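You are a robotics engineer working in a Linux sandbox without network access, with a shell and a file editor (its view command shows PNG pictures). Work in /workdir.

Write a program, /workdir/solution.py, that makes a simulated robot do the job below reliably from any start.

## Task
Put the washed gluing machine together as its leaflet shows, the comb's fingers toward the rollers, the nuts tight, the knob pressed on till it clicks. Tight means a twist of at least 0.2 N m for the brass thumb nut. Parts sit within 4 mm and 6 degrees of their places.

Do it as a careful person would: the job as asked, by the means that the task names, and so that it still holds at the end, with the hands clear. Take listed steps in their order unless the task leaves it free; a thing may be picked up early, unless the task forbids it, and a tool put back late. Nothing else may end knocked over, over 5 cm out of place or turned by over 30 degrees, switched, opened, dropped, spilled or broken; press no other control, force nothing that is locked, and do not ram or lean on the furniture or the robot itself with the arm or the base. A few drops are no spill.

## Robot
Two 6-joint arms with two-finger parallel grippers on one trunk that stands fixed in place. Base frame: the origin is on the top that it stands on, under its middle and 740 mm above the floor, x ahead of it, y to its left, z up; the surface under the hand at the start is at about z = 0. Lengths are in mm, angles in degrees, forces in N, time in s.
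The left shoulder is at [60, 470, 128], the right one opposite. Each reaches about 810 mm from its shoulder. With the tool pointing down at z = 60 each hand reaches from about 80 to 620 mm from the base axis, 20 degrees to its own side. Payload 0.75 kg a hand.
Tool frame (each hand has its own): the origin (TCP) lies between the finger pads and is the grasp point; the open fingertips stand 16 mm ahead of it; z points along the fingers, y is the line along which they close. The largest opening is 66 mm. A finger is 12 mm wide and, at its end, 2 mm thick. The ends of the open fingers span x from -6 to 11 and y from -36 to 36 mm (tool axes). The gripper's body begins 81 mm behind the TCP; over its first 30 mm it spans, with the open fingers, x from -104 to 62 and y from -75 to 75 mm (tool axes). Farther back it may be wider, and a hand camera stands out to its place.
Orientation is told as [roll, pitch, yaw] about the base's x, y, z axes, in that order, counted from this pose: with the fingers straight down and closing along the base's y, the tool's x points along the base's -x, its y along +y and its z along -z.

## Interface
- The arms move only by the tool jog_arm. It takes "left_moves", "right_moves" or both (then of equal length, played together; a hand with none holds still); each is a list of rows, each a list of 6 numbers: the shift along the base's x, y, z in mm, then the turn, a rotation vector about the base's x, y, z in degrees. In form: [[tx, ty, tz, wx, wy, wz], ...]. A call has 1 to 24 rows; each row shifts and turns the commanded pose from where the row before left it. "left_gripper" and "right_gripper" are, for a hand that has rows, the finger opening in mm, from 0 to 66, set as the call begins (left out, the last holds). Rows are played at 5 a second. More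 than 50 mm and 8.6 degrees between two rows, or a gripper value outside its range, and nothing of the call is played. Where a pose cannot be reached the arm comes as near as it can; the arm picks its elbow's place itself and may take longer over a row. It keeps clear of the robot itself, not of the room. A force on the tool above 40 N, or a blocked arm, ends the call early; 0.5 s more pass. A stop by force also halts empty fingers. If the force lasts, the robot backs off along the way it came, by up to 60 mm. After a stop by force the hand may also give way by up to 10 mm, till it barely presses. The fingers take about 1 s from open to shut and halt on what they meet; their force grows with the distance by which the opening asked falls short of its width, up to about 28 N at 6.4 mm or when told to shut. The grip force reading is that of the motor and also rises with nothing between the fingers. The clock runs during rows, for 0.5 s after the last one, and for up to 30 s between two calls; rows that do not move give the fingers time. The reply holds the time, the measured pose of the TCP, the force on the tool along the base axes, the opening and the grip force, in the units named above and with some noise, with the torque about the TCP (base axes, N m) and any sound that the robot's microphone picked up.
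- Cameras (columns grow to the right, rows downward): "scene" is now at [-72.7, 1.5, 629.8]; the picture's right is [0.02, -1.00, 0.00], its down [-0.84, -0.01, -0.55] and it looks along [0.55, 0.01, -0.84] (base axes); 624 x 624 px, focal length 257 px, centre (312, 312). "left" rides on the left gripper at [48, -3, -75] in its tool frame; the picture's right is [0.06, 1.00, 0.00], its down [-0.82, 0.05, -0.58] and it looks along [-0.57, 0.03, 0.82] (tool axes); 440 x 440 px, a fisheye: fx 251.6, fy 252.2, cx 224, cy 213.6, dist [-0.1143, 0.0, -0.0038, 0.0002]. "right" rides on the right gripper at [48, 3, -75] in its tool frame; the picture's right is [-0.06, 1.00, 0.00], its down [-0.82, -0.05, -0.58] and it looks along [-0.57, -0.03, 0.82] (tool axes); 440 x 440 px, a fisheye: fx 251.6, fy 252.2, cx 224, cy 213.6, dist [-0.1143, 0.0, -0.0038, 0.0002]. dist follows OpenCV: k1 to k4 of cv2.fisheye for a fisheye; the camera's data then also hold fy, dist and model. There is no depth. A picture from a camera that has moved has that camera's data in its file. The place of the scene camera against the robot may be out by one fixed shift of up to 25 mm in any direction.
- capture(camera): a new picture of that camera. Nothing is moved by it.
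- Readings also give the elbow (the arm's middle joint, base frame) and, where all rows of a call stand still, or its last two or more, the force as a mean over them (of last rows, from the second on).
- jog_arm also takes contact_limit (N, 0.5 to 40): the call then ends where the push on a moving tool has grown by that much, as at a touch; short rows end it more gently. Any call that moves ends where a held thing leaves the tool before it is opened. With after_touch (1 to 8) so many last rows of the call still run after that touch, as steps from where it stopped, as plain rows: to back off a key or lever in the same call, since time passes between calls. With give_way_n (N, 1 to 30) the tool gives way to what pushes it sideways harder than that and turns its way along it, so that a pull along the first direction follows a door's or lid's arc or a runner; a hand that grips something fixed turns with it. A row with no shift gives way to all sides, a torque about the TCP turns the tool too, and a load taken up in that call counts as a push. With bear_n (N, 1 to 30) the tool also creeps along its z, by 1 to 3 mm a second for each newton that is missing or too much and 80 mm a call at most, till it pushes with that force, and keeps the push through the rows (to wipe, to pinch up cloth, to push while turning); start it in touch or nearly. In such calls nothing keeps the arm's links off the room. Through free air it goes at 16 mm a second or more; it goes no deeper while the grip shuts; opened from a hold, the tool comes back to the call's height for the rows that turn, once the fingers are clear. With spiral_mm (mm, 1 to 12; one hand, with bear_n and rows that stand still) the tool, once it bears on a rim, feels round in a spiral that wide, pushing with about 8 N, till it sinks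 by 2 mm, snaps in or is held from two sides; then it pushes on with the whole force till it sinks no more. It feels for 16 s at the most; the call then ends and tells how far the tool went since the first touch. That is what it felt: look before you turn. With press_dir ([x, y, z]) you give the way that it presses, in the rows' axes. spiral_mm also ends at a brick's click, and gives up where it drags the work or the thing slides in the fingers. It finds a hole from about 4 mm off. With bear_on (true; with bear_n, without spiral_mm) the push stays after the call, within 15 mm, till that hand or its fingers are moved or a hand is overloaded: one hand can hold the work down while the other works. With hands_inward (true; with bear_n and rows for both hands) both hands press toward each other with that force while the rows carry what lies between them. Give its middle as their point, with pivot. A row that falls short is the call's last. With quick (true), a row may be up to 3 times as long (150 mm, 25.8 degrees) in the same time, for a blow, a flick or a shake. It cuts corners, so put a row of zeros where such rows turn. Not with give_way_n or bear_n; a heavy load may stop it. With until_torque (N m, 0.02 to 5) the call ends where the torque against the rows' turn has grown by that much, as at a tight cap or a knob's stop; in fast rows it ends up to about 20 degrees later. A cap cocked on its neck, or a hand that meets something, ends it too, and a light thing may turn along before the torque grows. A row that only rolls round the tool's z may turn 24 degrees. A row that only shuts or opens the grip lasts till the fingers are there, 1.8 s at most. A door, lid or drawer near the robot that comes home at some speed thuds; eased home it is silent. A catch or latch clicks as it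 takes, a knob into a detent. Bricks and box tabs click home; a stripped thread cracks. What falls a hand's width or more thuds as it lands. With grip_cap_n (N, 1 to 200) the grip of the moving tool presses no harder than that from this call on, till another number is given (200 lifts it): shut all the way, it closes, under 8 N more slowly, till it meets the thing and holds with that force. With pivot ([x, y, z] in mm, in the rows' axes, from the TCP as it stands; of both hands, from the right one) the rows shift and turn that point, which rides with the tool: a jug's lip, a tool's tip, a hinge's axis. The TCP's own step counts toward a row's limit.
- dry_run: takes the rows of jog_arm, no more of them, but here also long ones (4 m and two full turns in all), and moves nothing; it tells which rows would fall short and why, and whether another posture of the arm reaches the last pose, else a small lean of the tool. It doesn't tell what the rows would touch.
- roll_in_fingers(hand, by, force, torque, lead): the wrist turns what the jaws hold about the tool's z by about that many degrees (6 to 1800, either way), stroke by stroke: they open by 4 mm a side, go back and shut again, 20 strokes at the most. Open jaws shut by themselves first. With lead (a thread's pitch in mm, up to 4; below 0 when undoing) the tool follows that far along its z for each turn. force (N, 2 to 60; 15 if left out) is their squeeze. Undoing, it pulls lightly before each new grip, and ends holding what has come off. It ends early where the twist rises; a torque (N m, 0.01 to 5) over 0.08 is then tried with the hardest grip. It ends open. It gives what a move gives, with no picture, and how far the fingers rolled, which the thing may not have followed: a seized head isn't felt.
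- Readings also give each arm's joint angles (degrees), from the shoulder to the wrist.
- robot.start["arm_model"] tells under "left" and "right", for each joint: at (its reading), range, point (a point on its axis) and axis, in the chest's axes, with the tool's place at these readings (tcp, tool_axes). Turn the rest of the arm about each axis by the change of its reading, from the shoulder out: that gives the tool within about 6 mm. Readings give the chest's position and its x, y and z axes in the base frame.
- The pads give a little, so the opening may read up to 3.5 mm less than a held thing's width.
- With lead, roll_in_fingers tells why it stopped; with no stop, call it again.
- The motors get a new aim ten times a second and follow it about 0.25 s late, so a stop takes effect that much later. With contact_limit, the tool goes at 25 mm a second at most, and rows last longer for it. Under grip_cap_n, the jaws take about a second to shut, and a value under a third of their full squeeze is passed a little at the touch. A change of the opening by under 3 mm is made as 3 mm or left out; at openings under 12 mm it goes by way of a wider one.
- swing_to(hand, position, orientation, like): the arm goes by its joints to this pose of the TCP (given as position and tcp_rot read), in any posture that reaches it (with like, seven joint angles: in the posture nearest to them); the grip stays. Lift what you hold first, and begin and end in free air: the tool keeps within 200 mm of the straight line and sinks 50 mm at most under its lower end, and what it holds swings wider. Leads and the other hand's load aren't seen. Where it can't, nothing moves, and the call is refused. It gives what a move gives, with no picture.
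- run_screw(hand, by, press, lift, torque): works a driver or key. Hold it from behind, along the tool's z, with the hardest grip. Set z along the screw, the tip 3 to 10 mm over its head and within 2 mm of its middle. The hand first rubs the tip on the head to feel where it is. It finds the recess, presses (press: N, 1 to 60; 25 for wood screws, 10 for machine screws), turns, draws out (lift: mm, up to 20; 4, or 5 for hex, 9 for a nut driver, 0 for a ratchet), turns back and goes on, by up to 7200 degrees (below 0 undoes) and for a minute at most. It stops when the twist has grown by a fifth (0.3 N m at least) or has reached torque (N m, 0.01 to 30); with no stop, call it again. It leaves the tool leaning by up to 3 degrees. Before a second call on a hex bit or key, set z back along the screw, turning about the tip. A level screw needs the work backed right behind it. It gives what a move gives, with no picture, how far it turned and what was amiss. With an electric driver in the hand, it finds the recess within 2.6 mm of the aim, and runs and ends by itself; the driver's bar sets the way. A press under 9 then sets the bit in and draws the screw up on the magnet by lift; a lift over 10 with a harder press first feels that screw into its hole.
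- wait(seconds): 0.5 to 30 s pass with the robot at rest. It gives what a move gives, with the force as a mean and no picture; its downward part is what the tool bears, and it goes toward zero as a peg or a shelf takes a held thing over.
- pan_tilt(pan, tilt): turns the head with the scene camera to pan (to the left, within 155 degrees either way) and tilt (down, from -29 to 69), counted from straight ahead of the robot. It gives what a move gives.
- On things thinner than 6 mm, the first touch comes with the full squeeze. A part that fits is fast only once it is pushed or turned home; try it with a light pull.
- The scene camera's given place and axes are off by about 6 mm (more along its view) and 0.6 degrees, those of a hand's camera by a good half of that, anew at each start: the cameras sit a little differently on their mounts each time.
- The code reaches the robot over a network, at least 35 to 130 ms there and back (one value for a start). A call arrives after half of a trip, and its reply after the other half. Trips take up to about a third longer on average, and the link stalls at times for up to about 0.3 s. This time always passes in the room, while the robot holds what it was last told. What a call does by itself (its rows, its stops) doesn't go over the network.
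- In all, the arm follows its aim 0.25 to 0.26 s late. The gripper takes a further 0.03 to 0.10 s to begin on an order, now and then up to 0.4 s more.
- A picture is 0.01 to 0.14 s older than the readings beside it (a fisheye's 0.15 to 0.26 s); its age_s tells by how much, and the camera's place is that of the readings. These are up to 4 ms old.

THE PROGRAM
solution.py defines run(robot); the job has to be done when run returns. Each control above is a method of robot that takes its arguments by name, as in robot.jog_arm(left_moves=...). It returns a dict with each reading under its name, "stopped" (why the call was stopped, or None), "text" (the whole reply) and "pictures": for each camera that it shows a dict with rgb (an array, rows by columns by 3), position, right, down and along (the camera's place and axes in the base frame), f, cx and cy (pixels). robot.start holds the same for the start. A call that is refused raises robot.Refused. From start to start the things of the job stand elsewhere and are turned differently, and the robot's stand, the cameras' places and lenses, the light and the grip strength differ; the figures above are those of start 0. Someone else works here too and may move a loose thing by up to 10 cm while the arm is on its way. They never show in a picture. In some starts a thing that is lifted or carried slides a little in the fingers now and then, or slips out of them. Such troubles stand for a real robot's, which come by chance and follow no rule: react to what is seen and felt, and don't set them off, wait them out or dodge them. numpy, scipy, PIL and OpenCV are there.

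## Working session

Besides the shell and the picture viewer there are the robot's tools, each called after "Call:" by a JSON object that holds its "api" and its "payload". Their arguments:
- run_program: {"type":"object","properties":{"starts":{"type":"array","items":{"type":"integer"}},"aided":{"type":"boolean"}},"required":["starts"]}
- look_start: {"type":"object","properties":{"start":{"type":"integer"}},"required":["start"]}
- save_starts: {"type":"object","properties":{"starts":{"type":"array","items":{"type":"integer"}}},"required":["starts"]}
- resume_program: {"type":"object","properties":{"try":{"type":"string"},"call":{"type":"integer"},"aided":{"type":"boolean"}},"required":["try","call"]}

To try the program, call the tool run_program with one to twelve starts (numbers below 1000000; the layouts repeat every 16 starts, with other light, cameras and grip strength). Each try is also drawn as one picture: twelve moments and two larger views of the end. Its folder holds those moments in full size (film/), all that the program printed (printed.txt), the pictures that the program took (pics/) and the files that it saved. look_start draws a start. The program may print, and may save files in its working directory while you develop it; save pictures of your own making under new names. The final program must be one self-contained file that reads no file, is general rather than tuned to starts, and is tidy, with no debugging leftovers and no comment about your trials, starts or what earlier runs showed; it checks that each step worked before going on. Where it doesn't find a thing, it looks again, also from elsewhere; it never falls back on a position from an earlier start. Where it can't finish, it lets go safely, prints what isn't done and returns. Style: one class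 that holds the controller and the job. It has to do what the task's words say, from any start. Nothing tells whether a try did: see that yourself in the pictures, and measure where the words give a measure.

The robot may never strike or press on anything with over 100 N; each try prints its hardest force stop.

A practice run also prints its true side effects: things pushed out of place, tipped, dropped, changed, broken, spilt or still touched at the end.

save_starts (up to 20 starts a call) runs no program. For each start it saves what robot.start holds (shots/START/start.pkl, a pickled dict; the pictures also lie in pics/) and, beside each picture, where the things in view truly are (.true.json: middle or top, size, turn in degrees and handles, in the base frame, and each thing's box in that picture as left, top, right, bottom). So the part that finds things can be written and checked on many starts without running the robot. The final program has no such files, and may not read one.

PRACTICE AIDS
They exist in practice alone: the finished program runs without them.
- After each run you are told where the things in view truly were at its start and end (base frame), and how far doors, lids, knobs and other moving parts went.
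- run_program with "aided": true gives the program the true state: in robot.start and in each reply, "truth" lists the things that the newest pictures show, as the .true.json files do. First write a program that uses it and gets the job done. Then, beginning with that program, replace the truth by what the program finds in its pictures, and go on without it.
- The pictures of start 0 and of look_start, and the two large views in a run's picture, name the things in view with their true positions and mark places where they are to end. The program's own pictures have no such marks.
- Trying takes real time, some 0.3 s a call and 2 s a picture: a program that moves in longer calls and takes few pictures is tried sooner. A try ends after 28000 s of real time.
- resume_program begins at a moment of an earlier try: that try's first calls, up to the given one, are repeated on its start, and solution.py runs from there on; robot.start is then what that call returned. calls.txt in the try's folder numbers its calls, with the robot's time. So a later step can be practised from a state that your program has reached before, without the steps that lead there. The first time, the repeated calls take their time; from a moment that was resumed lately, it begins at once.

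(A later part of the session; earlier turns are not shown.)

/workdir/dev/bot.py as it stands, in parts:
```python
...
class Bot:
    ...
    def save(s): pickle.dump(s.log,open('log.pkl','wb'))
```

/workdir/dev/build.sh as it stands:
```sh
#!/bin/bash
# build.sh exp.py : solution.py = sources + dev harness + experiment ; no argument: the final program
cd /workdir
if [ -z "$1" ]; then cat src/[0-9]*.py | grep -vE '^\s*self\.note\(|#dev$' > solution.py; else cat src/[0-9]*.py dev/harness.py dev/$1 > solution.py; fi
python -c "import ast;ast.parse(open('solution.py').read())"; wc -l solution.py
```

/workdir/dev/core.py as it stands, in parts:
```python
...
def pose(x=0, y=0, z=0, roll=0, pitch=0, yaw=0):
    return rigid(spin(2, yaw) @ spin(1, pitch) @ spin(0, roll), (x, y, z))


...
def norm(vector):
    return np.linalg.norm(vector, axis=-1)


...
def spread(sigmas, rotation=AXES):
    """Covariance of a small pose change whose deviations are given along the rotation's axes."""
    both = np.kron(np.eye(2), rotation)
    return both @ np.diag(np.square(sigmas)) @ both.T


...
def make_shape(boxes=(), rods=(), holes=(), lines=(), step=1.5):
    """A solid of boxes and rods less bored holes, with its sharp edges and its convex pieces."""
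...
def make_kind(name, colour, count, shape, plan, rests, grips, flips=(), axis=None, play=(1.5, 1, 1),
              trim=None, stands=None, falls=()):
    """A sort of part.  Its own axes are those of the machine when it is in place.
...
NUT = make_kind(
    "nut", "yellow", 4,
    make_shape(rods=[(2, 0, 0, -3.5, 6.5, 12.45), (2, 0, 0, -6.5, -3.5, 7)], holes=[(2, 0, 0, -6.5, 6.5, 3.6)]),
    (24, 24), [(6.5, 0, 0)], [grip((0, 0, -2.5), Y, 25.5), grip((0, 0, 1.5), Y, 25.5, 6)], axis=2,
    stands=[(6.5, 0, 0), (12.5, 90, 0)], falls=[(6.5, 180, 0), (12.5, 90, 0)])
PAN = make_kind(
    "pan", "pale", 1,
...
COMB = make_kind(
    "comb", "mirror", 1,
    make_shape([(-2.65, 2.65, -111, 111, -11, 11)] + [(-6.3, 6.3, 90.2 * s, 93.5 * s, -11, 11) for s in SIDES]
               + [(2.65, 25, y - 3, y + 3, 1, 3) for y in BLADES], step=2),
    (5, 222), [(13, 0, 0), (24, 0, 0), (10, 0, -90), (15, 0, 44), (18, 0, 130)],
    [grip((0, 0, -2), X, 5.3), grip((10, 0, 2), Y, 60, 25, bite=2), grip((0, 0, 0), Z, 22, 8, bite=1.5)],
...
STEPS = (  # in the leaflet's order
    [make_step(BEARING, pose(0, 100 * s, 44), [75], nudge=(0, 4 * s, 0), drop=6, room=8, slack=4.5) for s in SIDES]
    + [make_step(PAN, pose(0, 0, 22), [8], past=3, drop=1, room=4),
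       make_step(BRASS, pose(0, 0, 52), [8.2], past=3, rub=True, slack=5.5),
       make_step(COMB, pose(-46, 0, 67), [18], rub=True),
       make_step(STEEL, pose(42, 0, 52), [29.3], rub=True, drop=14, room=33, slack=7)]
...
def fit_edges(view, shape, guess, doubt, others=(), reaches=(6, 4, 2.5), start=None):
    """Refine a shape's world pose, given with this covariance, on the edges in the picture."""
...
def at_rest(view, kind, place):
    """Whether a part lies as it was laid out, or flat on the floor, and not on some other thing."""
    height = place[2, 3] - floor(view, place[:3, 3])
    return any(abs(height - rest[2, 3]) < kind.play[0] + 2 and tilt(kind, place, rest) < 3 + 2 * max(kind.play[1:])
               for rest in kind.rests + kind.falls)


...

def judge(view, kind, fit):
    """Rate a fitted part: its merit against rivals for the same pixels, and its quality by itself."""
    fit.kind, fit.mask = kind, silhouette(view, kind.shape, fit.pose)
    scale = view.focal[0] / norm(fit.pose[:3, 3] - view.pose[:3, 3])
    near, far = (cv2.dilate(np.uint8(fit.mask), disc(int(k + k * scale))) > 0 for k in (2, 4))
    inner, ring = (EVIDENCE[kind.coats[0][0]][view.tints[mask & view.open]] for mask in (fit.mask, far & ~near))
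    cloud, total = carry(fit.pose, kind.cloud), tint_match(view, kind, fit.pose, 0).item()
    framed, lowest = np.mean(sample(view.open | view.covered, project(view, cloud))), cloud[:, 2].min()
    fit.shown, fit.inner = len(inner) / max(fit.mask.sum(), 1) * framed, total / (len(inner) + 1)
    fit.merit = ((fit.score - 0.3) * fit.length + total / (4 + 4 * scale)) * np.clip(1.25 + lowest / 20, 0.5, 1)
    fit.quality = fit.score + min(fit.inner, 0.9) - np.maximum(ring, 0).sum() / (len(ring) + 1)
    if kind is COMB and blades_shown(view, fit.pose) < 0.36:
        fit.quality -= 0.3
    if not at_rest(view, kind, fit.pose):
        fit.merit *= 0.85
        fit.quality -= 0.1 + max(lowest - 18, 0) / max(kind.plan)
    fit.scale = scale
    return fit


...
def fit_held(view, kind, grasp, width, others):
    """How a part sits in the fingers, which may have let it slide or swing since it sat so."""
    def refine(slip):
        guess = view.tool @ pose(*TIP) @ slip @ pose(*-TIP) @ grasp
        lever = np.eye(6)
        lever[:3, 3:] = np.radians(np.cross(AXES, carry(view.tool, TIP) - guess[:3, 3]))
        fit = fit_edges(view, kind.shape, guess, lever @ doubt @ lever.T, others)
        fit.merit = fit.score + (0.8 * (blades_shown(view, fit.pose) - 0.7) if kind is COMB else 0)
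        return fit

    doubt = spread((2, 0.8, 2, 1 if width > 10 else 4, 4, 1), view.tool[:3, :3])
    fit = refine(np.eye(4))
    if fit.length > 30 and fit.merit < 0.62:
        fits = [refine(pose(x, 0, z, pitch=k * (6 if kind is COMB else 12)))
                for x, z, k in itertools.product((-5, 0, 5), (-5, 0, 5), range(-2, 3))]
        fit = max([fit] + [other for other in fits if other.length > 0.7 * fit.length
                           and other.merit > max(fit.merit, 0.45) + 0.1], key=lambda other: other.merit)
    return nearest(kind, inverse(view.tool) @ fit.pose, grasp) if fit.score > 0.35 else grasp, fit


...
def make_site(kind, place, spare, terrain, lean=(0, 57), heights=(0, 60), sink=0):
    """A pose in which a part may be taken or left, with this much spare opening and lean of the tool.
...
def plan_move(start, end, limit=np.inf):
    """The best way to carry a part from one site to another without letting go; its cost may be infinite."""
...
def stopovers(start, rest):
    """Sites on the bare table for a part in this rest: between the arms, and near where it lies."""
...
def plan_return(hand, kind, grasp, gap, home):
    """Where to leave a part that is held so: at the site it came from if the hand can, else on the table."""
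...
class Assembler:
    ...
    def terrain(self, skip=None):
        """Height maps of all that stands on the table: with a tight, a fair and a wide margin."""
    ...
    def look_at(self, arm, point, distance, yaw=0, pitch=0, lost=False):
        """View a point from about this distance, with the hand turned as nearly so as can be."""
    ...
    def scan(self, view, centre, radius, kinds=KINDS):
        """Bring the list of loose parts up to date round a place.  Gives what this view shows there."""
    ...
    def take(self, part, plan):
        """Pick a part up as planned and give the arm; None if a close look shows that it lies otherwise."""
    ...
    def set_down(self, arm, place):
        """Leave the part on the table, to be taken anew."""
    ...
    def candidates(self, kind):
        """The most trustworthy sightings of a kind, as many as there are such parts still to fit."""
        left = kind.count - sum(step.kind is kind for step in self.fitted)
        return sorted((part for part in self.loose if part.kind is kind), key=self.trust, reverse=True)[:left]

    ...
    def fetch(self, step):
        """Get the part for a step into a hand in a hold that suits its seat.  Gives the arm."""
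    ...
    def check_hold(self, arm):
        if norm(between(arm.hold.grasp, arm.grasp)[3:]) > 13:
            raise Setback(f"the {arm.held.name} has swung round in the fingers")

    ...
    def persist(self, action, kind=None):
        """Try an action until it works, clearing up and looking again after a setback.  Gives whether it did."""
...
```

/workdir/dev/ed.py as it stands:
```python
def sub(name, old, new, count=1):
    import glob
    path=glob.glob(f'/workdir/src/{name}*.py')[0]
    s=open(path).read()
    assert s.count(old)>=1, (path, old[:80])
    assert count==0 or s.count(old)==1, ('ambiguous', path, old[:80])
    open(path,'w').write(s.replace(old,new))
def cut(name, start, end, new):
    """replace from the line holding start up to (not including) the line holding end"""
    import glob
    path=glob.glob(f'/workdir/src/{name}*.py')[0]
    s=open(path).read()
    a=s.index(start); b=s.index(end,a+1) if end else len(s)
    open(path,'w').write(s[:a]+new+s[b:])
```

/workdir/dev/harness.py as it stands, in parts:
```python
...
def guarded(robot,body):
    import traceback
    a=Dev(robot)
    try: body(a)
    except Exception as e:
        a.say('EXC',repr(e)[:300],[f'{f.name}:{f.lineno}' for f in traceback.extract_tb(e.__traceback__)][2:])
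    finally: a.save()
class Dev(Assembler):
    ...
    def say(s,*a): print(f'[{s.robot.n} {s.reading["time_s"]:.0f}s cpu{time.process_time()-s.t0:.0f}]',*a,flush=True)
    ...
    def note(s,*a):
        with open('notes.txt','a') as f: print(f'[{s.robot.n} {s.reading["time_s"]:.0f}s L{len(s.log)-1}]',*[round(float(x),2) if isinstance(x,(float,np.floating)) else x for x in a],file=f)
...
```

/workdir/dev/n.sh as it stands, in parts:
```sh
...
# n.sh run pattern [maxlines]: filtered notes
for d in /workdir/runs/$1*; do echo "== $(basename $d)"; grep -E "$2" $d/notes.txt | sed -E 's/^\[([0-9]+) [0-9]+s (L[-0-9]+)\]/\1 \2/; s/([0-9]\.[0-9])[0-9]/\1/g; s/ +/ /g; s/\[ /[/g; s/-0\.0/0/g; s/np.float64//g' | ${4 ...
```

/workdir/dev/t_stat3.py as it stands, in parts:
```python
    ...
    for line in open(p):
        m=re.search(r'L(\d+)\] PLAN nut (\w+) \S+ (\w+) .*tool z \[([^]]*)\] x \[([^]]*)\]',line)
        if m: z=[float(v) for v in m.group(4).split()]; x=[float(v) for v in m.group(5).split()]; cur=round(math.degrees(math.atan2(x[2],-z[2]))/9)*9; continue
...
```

```bash
cd /workdir/dev; python - <<'EOF'
from ed import *
sub('20','''PAN = make_kind(''','''HUB = make_shape(rods=NUT.shape.rods[1:], step=1)  # a nut's underside
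PAN = make_kind(''')
sub('35','''def judge(view, kind, fit):''','''def hub_shown(view, place):
    """How clearly a nut that lies flat shows its hub, whichever way up the pose has it."""
    place = place if place[2, 2] < 0 else place @ pose(z=3, roll=180)
    return fit_edges(view, HUB, place, spread((0.5, 0.5, 0.5, 0.1, 0.1, 0.1)), (), (2.5,)).score


def judge(view, kind, fit):''')
sub('35','''    if not at_rest(view, kind, fit.pose):
        fit.merit *= 0.85''','''    if kind is NUT and abs(fit.pose[2, 2]) > 0.9 and (hub_shown(view, fit.pose) > 0.26) == (fit.pose[2, 2] > 0):
        fit.merit *= 0.6
    if not at_rest(view, kind, fit.pose):
        fit.merit *= 0.85''')
sub('35','''        fits = [refine(pose(x, 0, z, pitch=k * (6 if kind is COMB else 12)))
                for x, z, k in itertools.product((-5, 0, 5), (-5, 0, 5), range(-2, 3))]
''','''        swings = range(-60, 61, 12) if kind is NUT else range(-12, 13, 6) if kind is COMB else range(-24, 25, 12)
        fits = [refine(pose(x, 0, z, pitch=swing)) for x, z, swing in itertools.product((-5, 0, 5), (-5, 0, 5), swings)]
''')
EOF
cat > e_flip.py <<'EOF'
def body(a):
    S=int(os.getcwd().split('start')[-1]); rng=np.random.default_rng(S)
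    a.persist(a.get_bearings); base=a.candidates; step=STEPS[13]
    for rep in range(8):
        if a.reading['time_s']>1500: break
        a.tag='nut'; a.fallen=set(); a.note('=====',rep)
        mine=base(NUT)
        if not mine: break
        target=mine[rng.integers(len(mine))]; others=[p.pose[:3,3].copy() for p in mine if p is not target]
        a.candidates=lambda k: sorted((p for p in a.loose if p.kind is k and all(norm(p.pose[:3,3]-o)>15 for o in others)),key=a.trust,reverse=True)[:1]
        def flip():
            for k in range(6):
                part=a.candidates(NUT)[0]
                if part.pose[2,2]<-.9: return
                rest=NUT.falls[0] if abs(part.pose[2,2])<.5 else NUT.falls[1]
                start=make_site(NUT,part.pose,12,a.terrain(part))
                plan=min((plan_move(start,s) for s in itertools.islice(stopovers(start,rest),14)),key=lambda p:p.cost); plan.spare=12
                if plan.cost==np.inf: return
                a.note('PLAN','nut',plan.hand,plan.cost,False,part.pose[:3,3],'tool z',plan.pick[:3,2],'x',plan.pick[:3,0])
                arm=a.take(part,plan); a.fallen.add('nut')
                if arm: a.check_hold(arm); a.set_down(arm,plan.place)
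        a.persist(flip,NUT); a.note('FLIPPED',[p.pose[2,2] for p in a.candidates(NUT)])
        for p in a.candidates(NUT):
            for d,yaw,pitch in ((155,0,0),(155,120,-25),(155,-120,25),(255,60,0)):
                v=a.look_at(a.worker,p.pose[:3,3],d,yaw,pitch)
                if v: a.note('HUB',d,[(round(float(f.pose[2,2])),round(float(hub_shown(v,f.pose)),2)) for f in a.scan(v,p.pose[:3,3],30) if f.kind is NUT])
        def act():
            arm=a.fetch(step); a.check_hold(arm); a.note('HELD',len(a.log)-1)
            home=make_site(NUT,arm.origin,6,a.terrain())
            a.set_down(arm,plan_return(arm.hand,NUT,arm.grasp,arm.width+6,home))
        a.note('RESULT',a.persist(act,NUT)); a.save()
    a.say('wall',int(time.time()-a.w0))
def run(robot): guarded(robot,body)
EOF
./build.sh e_flip.py
```

```text
2252 solution.py
```

Call:
{"api": "run_program", "payload": {"starts": [236,203,22,23,28,26], "aided": true}}

```text
start 236: the program ran to its end; ended at 1745 s after 590 calls; force stops 0; side effects: none; picture: runs/051_start236/film.png
truly, at the start (base frame, mm): 
truly, at the end (base frame, mm): 
[52 181s cpu83] complete [200.00 -51.00]
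Setback: no nut is seen within reach.
Setback: no nut is seen within reach.
Setback: no nut is seen within reach.
Setback: no nut is seen within reach.
Setback: no nut is seen within reach.
Setback: no nut is seen within reach.
[590 1744s cpu725] wall 2105

start 203: the program ran to its end; ended at 1621 s after 652 calls; force stops 0; side effects: none; picture: runs/051_start203/film.png
truly, at the start (base frame, mm): glue pan middle [441.0, -44.0, 14.0], turned 92.0 degrees; bronze half bearing middle [305.0, -264.0, 8.0], turned 111.0 degrees; white spacer block middle [235.0, -444.0, 21.0], turned 75.0 degrees; bronze half bearing middle [223.0, -347.0, 8.0], turned -74.0 degrees; black cap bar middle [191.0, -58.0, 6.0], turned -26.0 degrees; bronze half bearing middle [289.0, -364.0, 8.0], turned -155.0 degrees; white spacer block middle [471.0, -400.0, 21.0], turned 135.0 degrees; bronze half bearing middle [149.0, -344.0, 8.0], turned -86.0 degrees; black cap bar middle [408.0, -494.0, 6.0], turned -149.0 degrees; brass glue roller middle [160.0, 172.0, 38.0], turned -164.0 degrees; rubber feed roller middle [224.0, 199.0, 28.0], turned -164.0 degrees; steel metering roller middle [282.0, 216.0, 27.0], turned -164.0 degrees; pick-off comb middle [499.0, 183.0, 11.0], turned -93.0 degrees; brass thumb nut middle [116.0, -133.0, 7.0], turned 25.0 degrees; brass thumb nut middle [537.0, -439.0, 7.0], turned 9.0 degrees; brass thumb nut middle [487.0, -157.0, 7.0], turned 22.0 degrees
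truly, at the end (base frame, mm): glue pan middle [441.0, -44.0, 14.0], turned 92.0 degrees; bronze half bearing middle [305.0, -264.0, 8.0], turned 111.0 degrees; white spacer block middle [235.0, -444.0, 21.0], turned 75.0 degrees; bronze half bearing middle [223.0, -347.0, 8.0], turned -74.0 degrees; black cap bar middle [191.0, -58.0, 6.0], turned -26.0 degrees; bronze half bearing middle [289.0, -364.0, 8.0], turned -155.0 degrees; white spacer block middle [471.0, -400.0, 21.0], turned 135.0 degrees; bronze half bearing middle [149.0, -344.0, 8.0], turned -86.0 degrees; black cap bar middle [408.0, -494.0, 6.0], turned -149.0 degrees; brass glue roller middle [160.0, 172.0, 38.0], turned -164.0 degrees; rubber feed roller middle [224.0, 199.0, 28.0], turned -164.0 degrees; steel metering roller middle [282.0, 216.0, 27.0], turned -164.0 degrees; pick-off comb middle [499.0, 183.0, 11.0], turned -93.0 degrees; brass thumb nut middle [133.0, -63.0, 7.0], turned -74.0 degrees; brass thumb nut middle [537.0, -439.0, 7.0], turned 9.0 degrees; brass thumb nut middle [147.0, 3.0, 7.0], turned -122.0 degrees
[55 186s cpu85] complete [300.00 -51.00]
Setback: the nut slipped out of the left hand.
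Setback: the fingers did not close on the nut.
Setback: the fingers did not close on the nut.
Setback: the fingers did not close on the nut.
Setback: the fingers did not close on the nut.
Setback: the fingers did not close on the nut.
[652 1621s cpu368] wall 1672

start 22: the program ran to its end; ended at 3067 s after 1171 calls; force stops 0; side effects: gl nut3 on the floor; picture: runs/051_start22/film.png
truly, at the start (base frame, mm): 
truly, at the end (base frame, mm): 
[55 180s cpu83] complete [300.00   2.00]
Setback: the nut slipped out of the left hand.
Setback: the fingers did not close on the nut.
Setback: the nut slipped out of the left hand.
Setback: the nut slipped out of the right hand.
Setback: no nut is seen within reach.
Setback: no nut is seen within reach.
Setback: no nut is seen within reach.
Setback: no nut is seen within reach.
Setback: no nut is seen within reach.
Setback: no nut is seen within reach.
Setback: no nut is seen within reach.
Setback: no nut is seen within reach.
[1171 3067s cpu941] wall 3106

start 23: the program ran to its end; ended at 1576 s after 684 calls; force stops 6, the hardest at 68 N; side effects: none; picture: runs/051_start23/film.png
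truly, at the start (base frame, mm): 
truly, at the end (base frame, mm): 
[62 214s cpu93] stee:2 [294.00 -49.00]
Setback: the left arm was halted: stopped in row 5 (left hand): the force on the tool passed its limit at 50 N (the readings are from after the stop); the commanded pose is now the measured one.
Setback: the left arm was halted: stopped in row 6 (left hand): the force on the tool passed its limit at 68 N (the readings are from after the stop); the commanded pose is now the measured one.
Setback: the left arm was halted: stopped in row 6 (left hand): the force on the tool passed its limit at 44 N (the readings are from after the stop); the commanded pose is now the measured one.
Setback: the left arm was halted: stopped in row 5 (left hand): the force on the tool passed its limit at 48 N (the readings are from after the stop); the commanded pose is now the measured one.
Setback: the left arm was halted: stopped in row 6 (left hand): the force on the tool passed its limit at 43 N (the readings are from after the stop); the commanded pose is now the measured one.
Setback: the left arm was halted: stopped in row 4 (left hand): the force on the tool passed its limit at 58 N (the readings are from after the stop); the commanded pose is now the measured one.
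Setback: the fingers did not close on the nut.
[684 1576s cpu352] wall 1685

start 28: the program ran to its end; ended at 1948 s after 618 calls; force stops 0; side effects: none; picture: runs/051_start28/film.png
truly, at the start (base frame, mm): 
truly, at the end (base frame, mm): 
[59 221s cpu105] complete [200.00 -51.00]
Setback: the fingers did not close on the nut.
Setback: the nut slipped out of the right hand.
Setback: no nut is seen within reach.
Setback: no nut is seen within reach.
Setback: no nut is seen within reach.
Setback: no nut is seen within reach.
Setback: no nut is seen within reach.
Setback: no nut is seen within reach.
Setback: no nut is seen within reach.
Setback: no nut is seen within reach.
Setback: no nut is seen within reach.
[618 1948s cpu831] wall 2288

start 26: the program ran to its end; ended at 183 s after 56 calls; force stops 0; side effects: none; picture: runs/051_start26/film.png
truly, at the start (base frame, mm): 
truly, at the end (base frame, mm): 
[56 183s cpu83] complete [ 298.00 -148.00]
[56 183s cpu84] EXC AttributeError("'NoneType' object has no attribute 'held'") ['look_at:1490', 'body:1393']
```

```bash
cd /workdir/dev; ./build.sh >/dev/null; for r in 236 23 28; do echo == $r; grep -E "=====|PLAN|SETB|FLIPPED|RESULT|\] set |\] gap" ../runs/051_start$r/notes.txt | sed -E 's/^\[[0-9]+ [0-9]+s //; s/np.float64//g; s/([0-9])\.[0-9]{5,}/\1/g; s/ +/ /g; s/\.00//g; s/\(the readings.*one//; s/ (act|flip):[0-9]+//; s/:[0-9]+//g; s/ x \[.*//; s/PLAN nut //' | cut -c1-165 | awk '{printf "%s | ",$0} /RESULT|=====|SETB/{print ""}' | head -22; done
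```

```text
== 236
L23] ===== 0 | 
L23] right 24.26 False [ 357.67 -525.32 6.28] tool z [-0.50 -0.50 -0.71] | L25] gap 24.7 33.4 | L27] set [ 0.78 1.11 -0.38 -0.03 -0.48 0.28] | L28] FLIPPED [(-0)] | L32] right 38.11 False [ 104.41 -127.63 13.71] tool z [ 0.70 0.43 -0.57] | L34] gap 24.3 33.1 | L36] set [ 0.64 -0.69 2.10 -0.01 -0.18 -0.18] | L37] left 1.78 True [329.88 158.10 5.58] tool z [ 0 -0 -1] | L39] gap 24.3 32.8 | L41] set [-0.49 -0.84 -0.59 -0.21 -0.17 -0.54] | L42] RESULT True | 
L42] ===== 1 | 
L42] right 25.58 False [329.60 159.62 9.21] tool z [ 0.12 0.56 -0.82] | L44] gap 25.0 32.9 | L46] set [ 1.04 0.50 -0.20 0.16 -0.28 -0.36] | L47] FLIPPED [(0)] | L51] right 39.23 False [ 101.46 -122.88 15.58] tool z [ 0.72 0.42 -0.56] | L53] gap 24.4 32.8 | L55] set [-2.08 -1.31 1.12 -0.32 -0.07 -0.11] | L56] left 1.78 True [327.87 160.87 6.14] tool z [-0 -0 -1] | L58] gap 24.8 33.3 | L60] set [ 1.56 0.04 0.50 -0.22 -0.21 0.31] | L61] RESULT True | 
L61] ===== 2 | 
L61] right 27.72 False [330.02 162.69 7.68] tool z [ 0.03 0.55 -0.84] | L63] gap 25.0 33.4 | L65] set [ 0.55 2.73 -0.22 0.01 -0.47 -0.18] | L66] left 28.82 False [ 102.27 -119.50 12.71] tool z [-0.38 -0.48 -0.79] | L68] gap 24.1 33.4 | L70] set [-0.49 -1.55 0.75 -0.38 -0.28 -0.27] | L71] FLIPPED [(-0)] | L75] left 176.07 False [328.26 156.09 7.50] tool z [-0.36 -0.61 -0.71] | L77] gap 24.1 33.3 | L79] set [ 0.37 -0.56 1.54 -0.82 -0.19 0.07] | L80] left 27.37 False [407.99 238.51 14.82] tool z [ 0.01 0.15 -0.99] | L82] gap 24.1 33.0 | L84] set [-1.34 -2.81 0.74 -0.82 0.08 -0.20] | L85] right 37.26 False [ 98.06 -217.23 12.41] tool z [ 0.81 0 -0.59] | L87] gap 24.3 32.9 | L89] set [ 0.78 0.55 4.80 0.33 -0.18 -0.21] | L90] left 1.78 True [330.71 159.50 5.52] tool z [ 0 -0 -1] | L92] gap 24.4 33.2 | L94] set [-0.06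 0.05 -0.65 -0.37 -0.41 0.27] | L95] RESULT True | 
L95] ===== 3 | 
L95] right 24.28 False [ 326.95 -359.08 6.52] tool z [-0.68 0.18 -0.71] | L97] gap 24.8 32.9 | L99] set [ 1.67 1.18 -0.16 0.32 -0.48 -0.17] | L100] FLIPPED [(-0)] | L104] SETBACK no nut is seen within reach fetch choose | 
L105] SETBACK no nut is seen within reach fetch choose | 
L107] SETBACK no nut is seen within reach fetch choose | 
L134] SETBACK no nut is seen within reach fetch choose | 
L159] SETBACK no nut is seen within reach fetch choose | 
L185] right 46.37 False [ 100.20 -117.34 12.50] tool z [ 0.53 0.50 -0.68] | L187] gap 24.8 32.7 | L189] set [-2.33 6.06 12.83 1.81 0.26 -0.40] | L190] SETBACK no nut is seen within reach fetch choose | 
L191] left 178.38 False [317.15 81.74 24.49] tool z [-0.20 -0.46 -0.87] | L192] left 2.4 True [321.38 83.04 18.48] tool z [ 0 -0.15 -0.99] | L194] gap 24.4 32.9 | L196] set [ 0.21 0.85 -0.27 -0.01 -0.14 0.16] | L197] RESULT True | 
== 23
L27] ===== 0 | 
L27] right 19.46 False [ 284.10 -300.81 6.42] tool z [ 0.18 0.68 -0.71] | L29] gap 24.9 33.1 | L31] set [ 0.75 1.83 1.76 0.63 -0.05 0.24] | L32] FLIPPED [(0)] | L36] right 34.76 False [151.01 1.98 14.87] tool z [-0.36 0.60 -0.71] | L39] gap 24.6 32.8 | L41] set [-1.33 1.35 0 0.22 0.32 0.48] | L42] left 1.75 True [138.67 -58.65 6.50] tool z [-0 -0 -1] | L44] gap 24.3 32.4 | L46] set [-0.09 0.12 -0.12 -0.12 -0 0.20] | L47] RESULT True | 
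L47] ===== 1 | 
L47] right 20.14 False [ 132.75 -253.23 6.11] tool z [ 0.50 -0.50 -0.71] | L49] gap 24.3 33.1 | L51] set [-1.77 -0.28 -0.14 0.15 0.14 0.38] | L52] FLIPPED [(-0)] | L56] right 34.95 False [141.50 -4.80 13.52] tool z [-0.36 0.60 -0.71] | L58] gap 24.3 32.8 | L60] set [ 1.35 2.34 0.72 0.65 -0.15 -0.34] | L61] left 1.75 True [141.35 62.34 6.50] tool z [ 0 0 -1] | L63] gap 24.3 32.8 | L65] set [ 0.29 0.06 -0.14 -0.13 -0.14 0] | L66] RESULT True | 
L66] ===== 2 | 
L66] right 19.86 False [140.32 -61.90 8.31] tool z [-0.68 -0.02 -0.73] | L68] gap 24.3 32.8 | L70] set [-0.33 1.27 0.89 0.49 -0.21 0.18] | L71] FLIPPED [(-0)] | L75] right 34.46 False [149.84 -1.19 15.92] tool z [-0.35 0.58 -0.73] | L78] gap 24.6 32.8 | L80] set [-3.68 0.03 0.75 0.04 0.15 1.04] | L81] left 1.75 True [176.32 110.03 6.50] tool z [ 0 0 -1] | L83] gap 24.6 33.1 | L85] set [-0.41 0.98 -0.72 0.31 -0.05 -0.01] | L86] RESULT True | 
L86] ===== 3 | 
L86] right 20.01 False [ 198.31 -223.26 6.80] tool z [ 0.61 0.35 -0.71] | L88] gap 24.3 32.5 | L90] set [ 0.62 2.39 1.17 0.29 -0.27 -0.11] | L91] left 33.52 False [149.21 0.23 14.77] tool z [-0.08 -0.69 -0.72] | L93] gap 24.3 32.7 | L95] set [-0.59 -0.16 0.75 0.06 0.61 -0.29] | L96] FLIPPED [(-0)] | L100] right 175.42 False [ 118.41 -166.70 8.90] tool z [-0.18 0.67 -0.72] | L102] gap 24.0 32.8 | L104] set [-0.50 1.85 0.65 0.53 0.16 0.22] | L105] left 39.19 False [ 99.08 111.63 14.38] tool z [ 0.50 -0.53 -0.68] | L107] gap 24.9 33.2 | L109] SETBACK the left arm was halted: stopped in row 5 (left hand): the force on the tool passed its limit at 50 N  fetch set_down shift trace play play | 
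L111] set [-2.24 2.44 0.14 0.58 -0.11 -0.52] | L113] left 39.46 False [ 92.72 116.76 14.07] tool z [ 0.51 -0.52 -0.68] | L115] gap 24.9 33.2 | L117] SETBACK the left arm was halted: stopped in row 6 (left hand): the force on the tool passed its limit at 68 N  fetch set_down shift trace play play | 
L119] set [-0.26 -1.37 0.12 -0.41 0.24 -0.04] | L121] left 39.34 False [ 88.85 114.70 14.52] tool z [ 0.51 -0.53 -0.68] | L123] gap 24.9 33.2 | L125] SETBACK the left arm was halted: stopped in row 6 (left hand): the force on the tool passed its limit at 44 N  fetch set_down shift trace play play | 
L127] set [-1.93 -3.47 -0.51 -0.44 0.32 -0.46] | L129] left 39.3 False [ 90.09 114.02 14.89] tool z [ 0.49 -0.55 -0.67] | L131] gap 24.6 32.9 | L133] SETBACK the left arm was halted: stopped in row 5 (left hand): the force on the tool passed its limit at 48 N  fetch set_down shift trace play play | 
L135] set [-0.91 0.81 -0.26 -0.13 0.19 -0.06] | L137] left 39.66 False [ 89.66 115.14 13.46] tool z [ 0.49 -0.54 -0.68] | L139] gap 24.9 33.3 | L141] SETBACK the left arm was halted: stopped in row 6 (left hand): the force on the tool passed its limit at 43 N  fetch set_down shift trace play play | 
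L143] set [-2.05 1.86 -0.50 0.28 0.31 -0.44] | L145] left 39.23 False [ 87.95 120.42 14.75] tool z [ 0.46 -0.57 -0.68] | L147] gap 24.9 32.9 | L149] SETBACK the left arm was halted: stopped in row 4 (left hand): the force on the tool passed its limit at 58 N  fetch set_down shift trace play play | 
L151] set [-0.06 -1.34 -0.21 -0.37 0.19 0.07] | L153] left 39.43 False [ 84.71 118.43 14.18] tool z [ 0.48 -0.56 -0.68] | L155] gap 24.3 33.4 | L157] set [-3.18 -2.50 2.61 -0.64 -0.03 -1.27] | L158] left 1.73 True [ 97.94 107.64 6.06] tool z [-0 0.01 -1] | L160] gap 24.3 32.5 | L162] set [ 1.55 -0.36 0.18 -0.16 -0.19 -0.23] | L163] RESULT True | 
L163] ===== 4 | 
L163] right 19.24 False [175.80 111.11 6.96] tool z [ 0.35 0.61 -0.72] | L165] gap 24.6 33.2 | L167] set [-1.50 0.68 1.51 -0.19 0.24 0.02] | L168] left 33.7 False [148.21 0.52 14.44] tool z [-0.09 -0.69 -0.72] | L170] gap 24.0 33.4 | L172] set [ 1.61 -1.02 -0.54 -0.09 -0.09 0.65] | L173] FLIPPED [(-0)] | L177] right 175.44 False [ 120.89 -170.33 9.06] tool z [-0.34 0.60 -0.73] | L179] gap 0.0 25.9 | L179] SETBACK the fingers did not close on the nut fetch take grab | 
L180] right 175.94 False [ 115.83 -160.99 6.31] tool z [ 0.61 0.35 -0.71] | L182] gap 24.6 33.0 | L184] set [ 0.23 4.57 1.37 1.15 -0.38 0.15] | L185] left 41.48 False [ 159.74 -114.36 13.44] tool z [-0.67 -0.44 -0.60] | L187] gap 24.3 33.3 | L189] set [ 0.44 -0.41 0.18 -0.35 -0.12 -0.22] | L190] left 1.71 True [140.03 -59.80 6.59] tool z [-0 0 -1] | L192] gap 24.3 32.7 | L194] set [-0.26 0.40 -0.77 -0.77 -0.02 0.18] | L195] RESULT True | 
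== 28
L26] ===== 0 | 
L26] right 24.28 False [ 327.65 -359.64 6.09] tool z [-0.35 0.61 -0.71] | L28] gap 24.3 30.4 | L30] set [-0.01 -0.31 -0.67 -0.12 -0.14 -0.11] | L31] FLIPPED [(-0)] | L35] right 38.9 False [ 100.25 -121.24 11.94] tool z [ 0.70 0.40 -0.59] | L37] gap 24.3 29.9 | L39] set [ 1.08 0.29 -1.90 -0.08 -0.08 -0.35] | L40] left 1.79 True [330.61 160.15 5.29] tool z [ 0 -0 -1] | L42] gap 24.3 29.8 | L44] set [ 2.25 -3.08 0.53 -0.19 -0.52 -0.53] | L45] RESULT True | 
L45] ===== 1 | 
L45] left 31.8 False [333.27 158.45 8.89] tool z [-0.50 -0.53 -0.69] | L47] gap 24.3 29.9 | L49] set [ 0.77 -1.62 2.08 -0.32 0.19 0.21] | L50] right 17.97 False [ 100.47 -120.88 13.78] tool z [ 0.38 0.59 -0.71] | L52] gap 12.5 30.4 | L52] SETBACK the fingers did not close on the nut take grab | 
L53] right 21.24 False [ 102.14 -123.23 12.19] tool z [ 0.31 0.51 -0.81] | L55] gap 23.9 29.7 | L57] set [-1.09 0.46 0.74 0.43 0.18 0.30] | L58] FLIPPED [(-0)] | L62] right 175.64 False [ 227.62 -309.34 9.38] tool z [ 0.57 -0.38 -0.73] | L64] gap 24.3 29.9 | L66] set [0.24 0.56 1.41 0.08 0.15 0.24] | L67] right 1.1 False [ 229.52 -228.46 14.11] tool z [ 0.01 -0.01 -1] | L69] gap 24.3 30.0 | L71] set [-0.99 -1.19 -0.59 -0.15 0.27 0.71] | L72] right 43.25 False [ 168.98 -332.22 14.27] tool z [-0.62 0.33 -0.71] | L74] gap 24.3 30.2 | L76] SETBACK the nut slipped out of the right hand fetch set_down shift trace play play | 
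L77] SETBACK no nut is seen within reach fetch choose | 
L78] SETBACK no nut is seen within reach fetch choose | 
L81] SETBACK no nut is seen within reach fetch choose | 
L107] SETBACK no nut is seen within reach fetch choose | 
L134] SETBACK no nut is seen within reach fetch choose | 
L160] SETBACK no nut is seen within reach fetch choose | 
L187] SETBACK no nut is seen within reach fetch choose | 
L214] SETBACK no nut is seen within reach fetch choose | 
L240] SETBACK no nut is seen within reach fetch choose | 
L240] RESULT False | 
```

```bash
cd /workdir; ls; ls runs | tail -20; wc -l src/*.py solution.py
```

```text
cache
dev
pics
runs
shots
solution.py
solution_final_ctx11.py
src
src_bak10
src_bak11
src_bak5
src_bak6
src_bak7
src_bak8
src_bak9
start0
049_start219
049_start222
049_start223
049_start228
049_start229
050_start230
050_start231
050_start233
050_start234
050_start236
050_start237
050_start240
050_start241
050_start242
051_start203
051_start22
051_start23
051_start236
051_start26
051_start28
   284 src/10_geometry.py
   143 src/20_models.py
   272 src/30_vision.py
   265 src/35_detect.py
    64 src/40_table.py
   187 src/45_plan.py
   391 src/50_control.py
   516 src/60_handle.py
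  2096 solution.py
  4218 total
```

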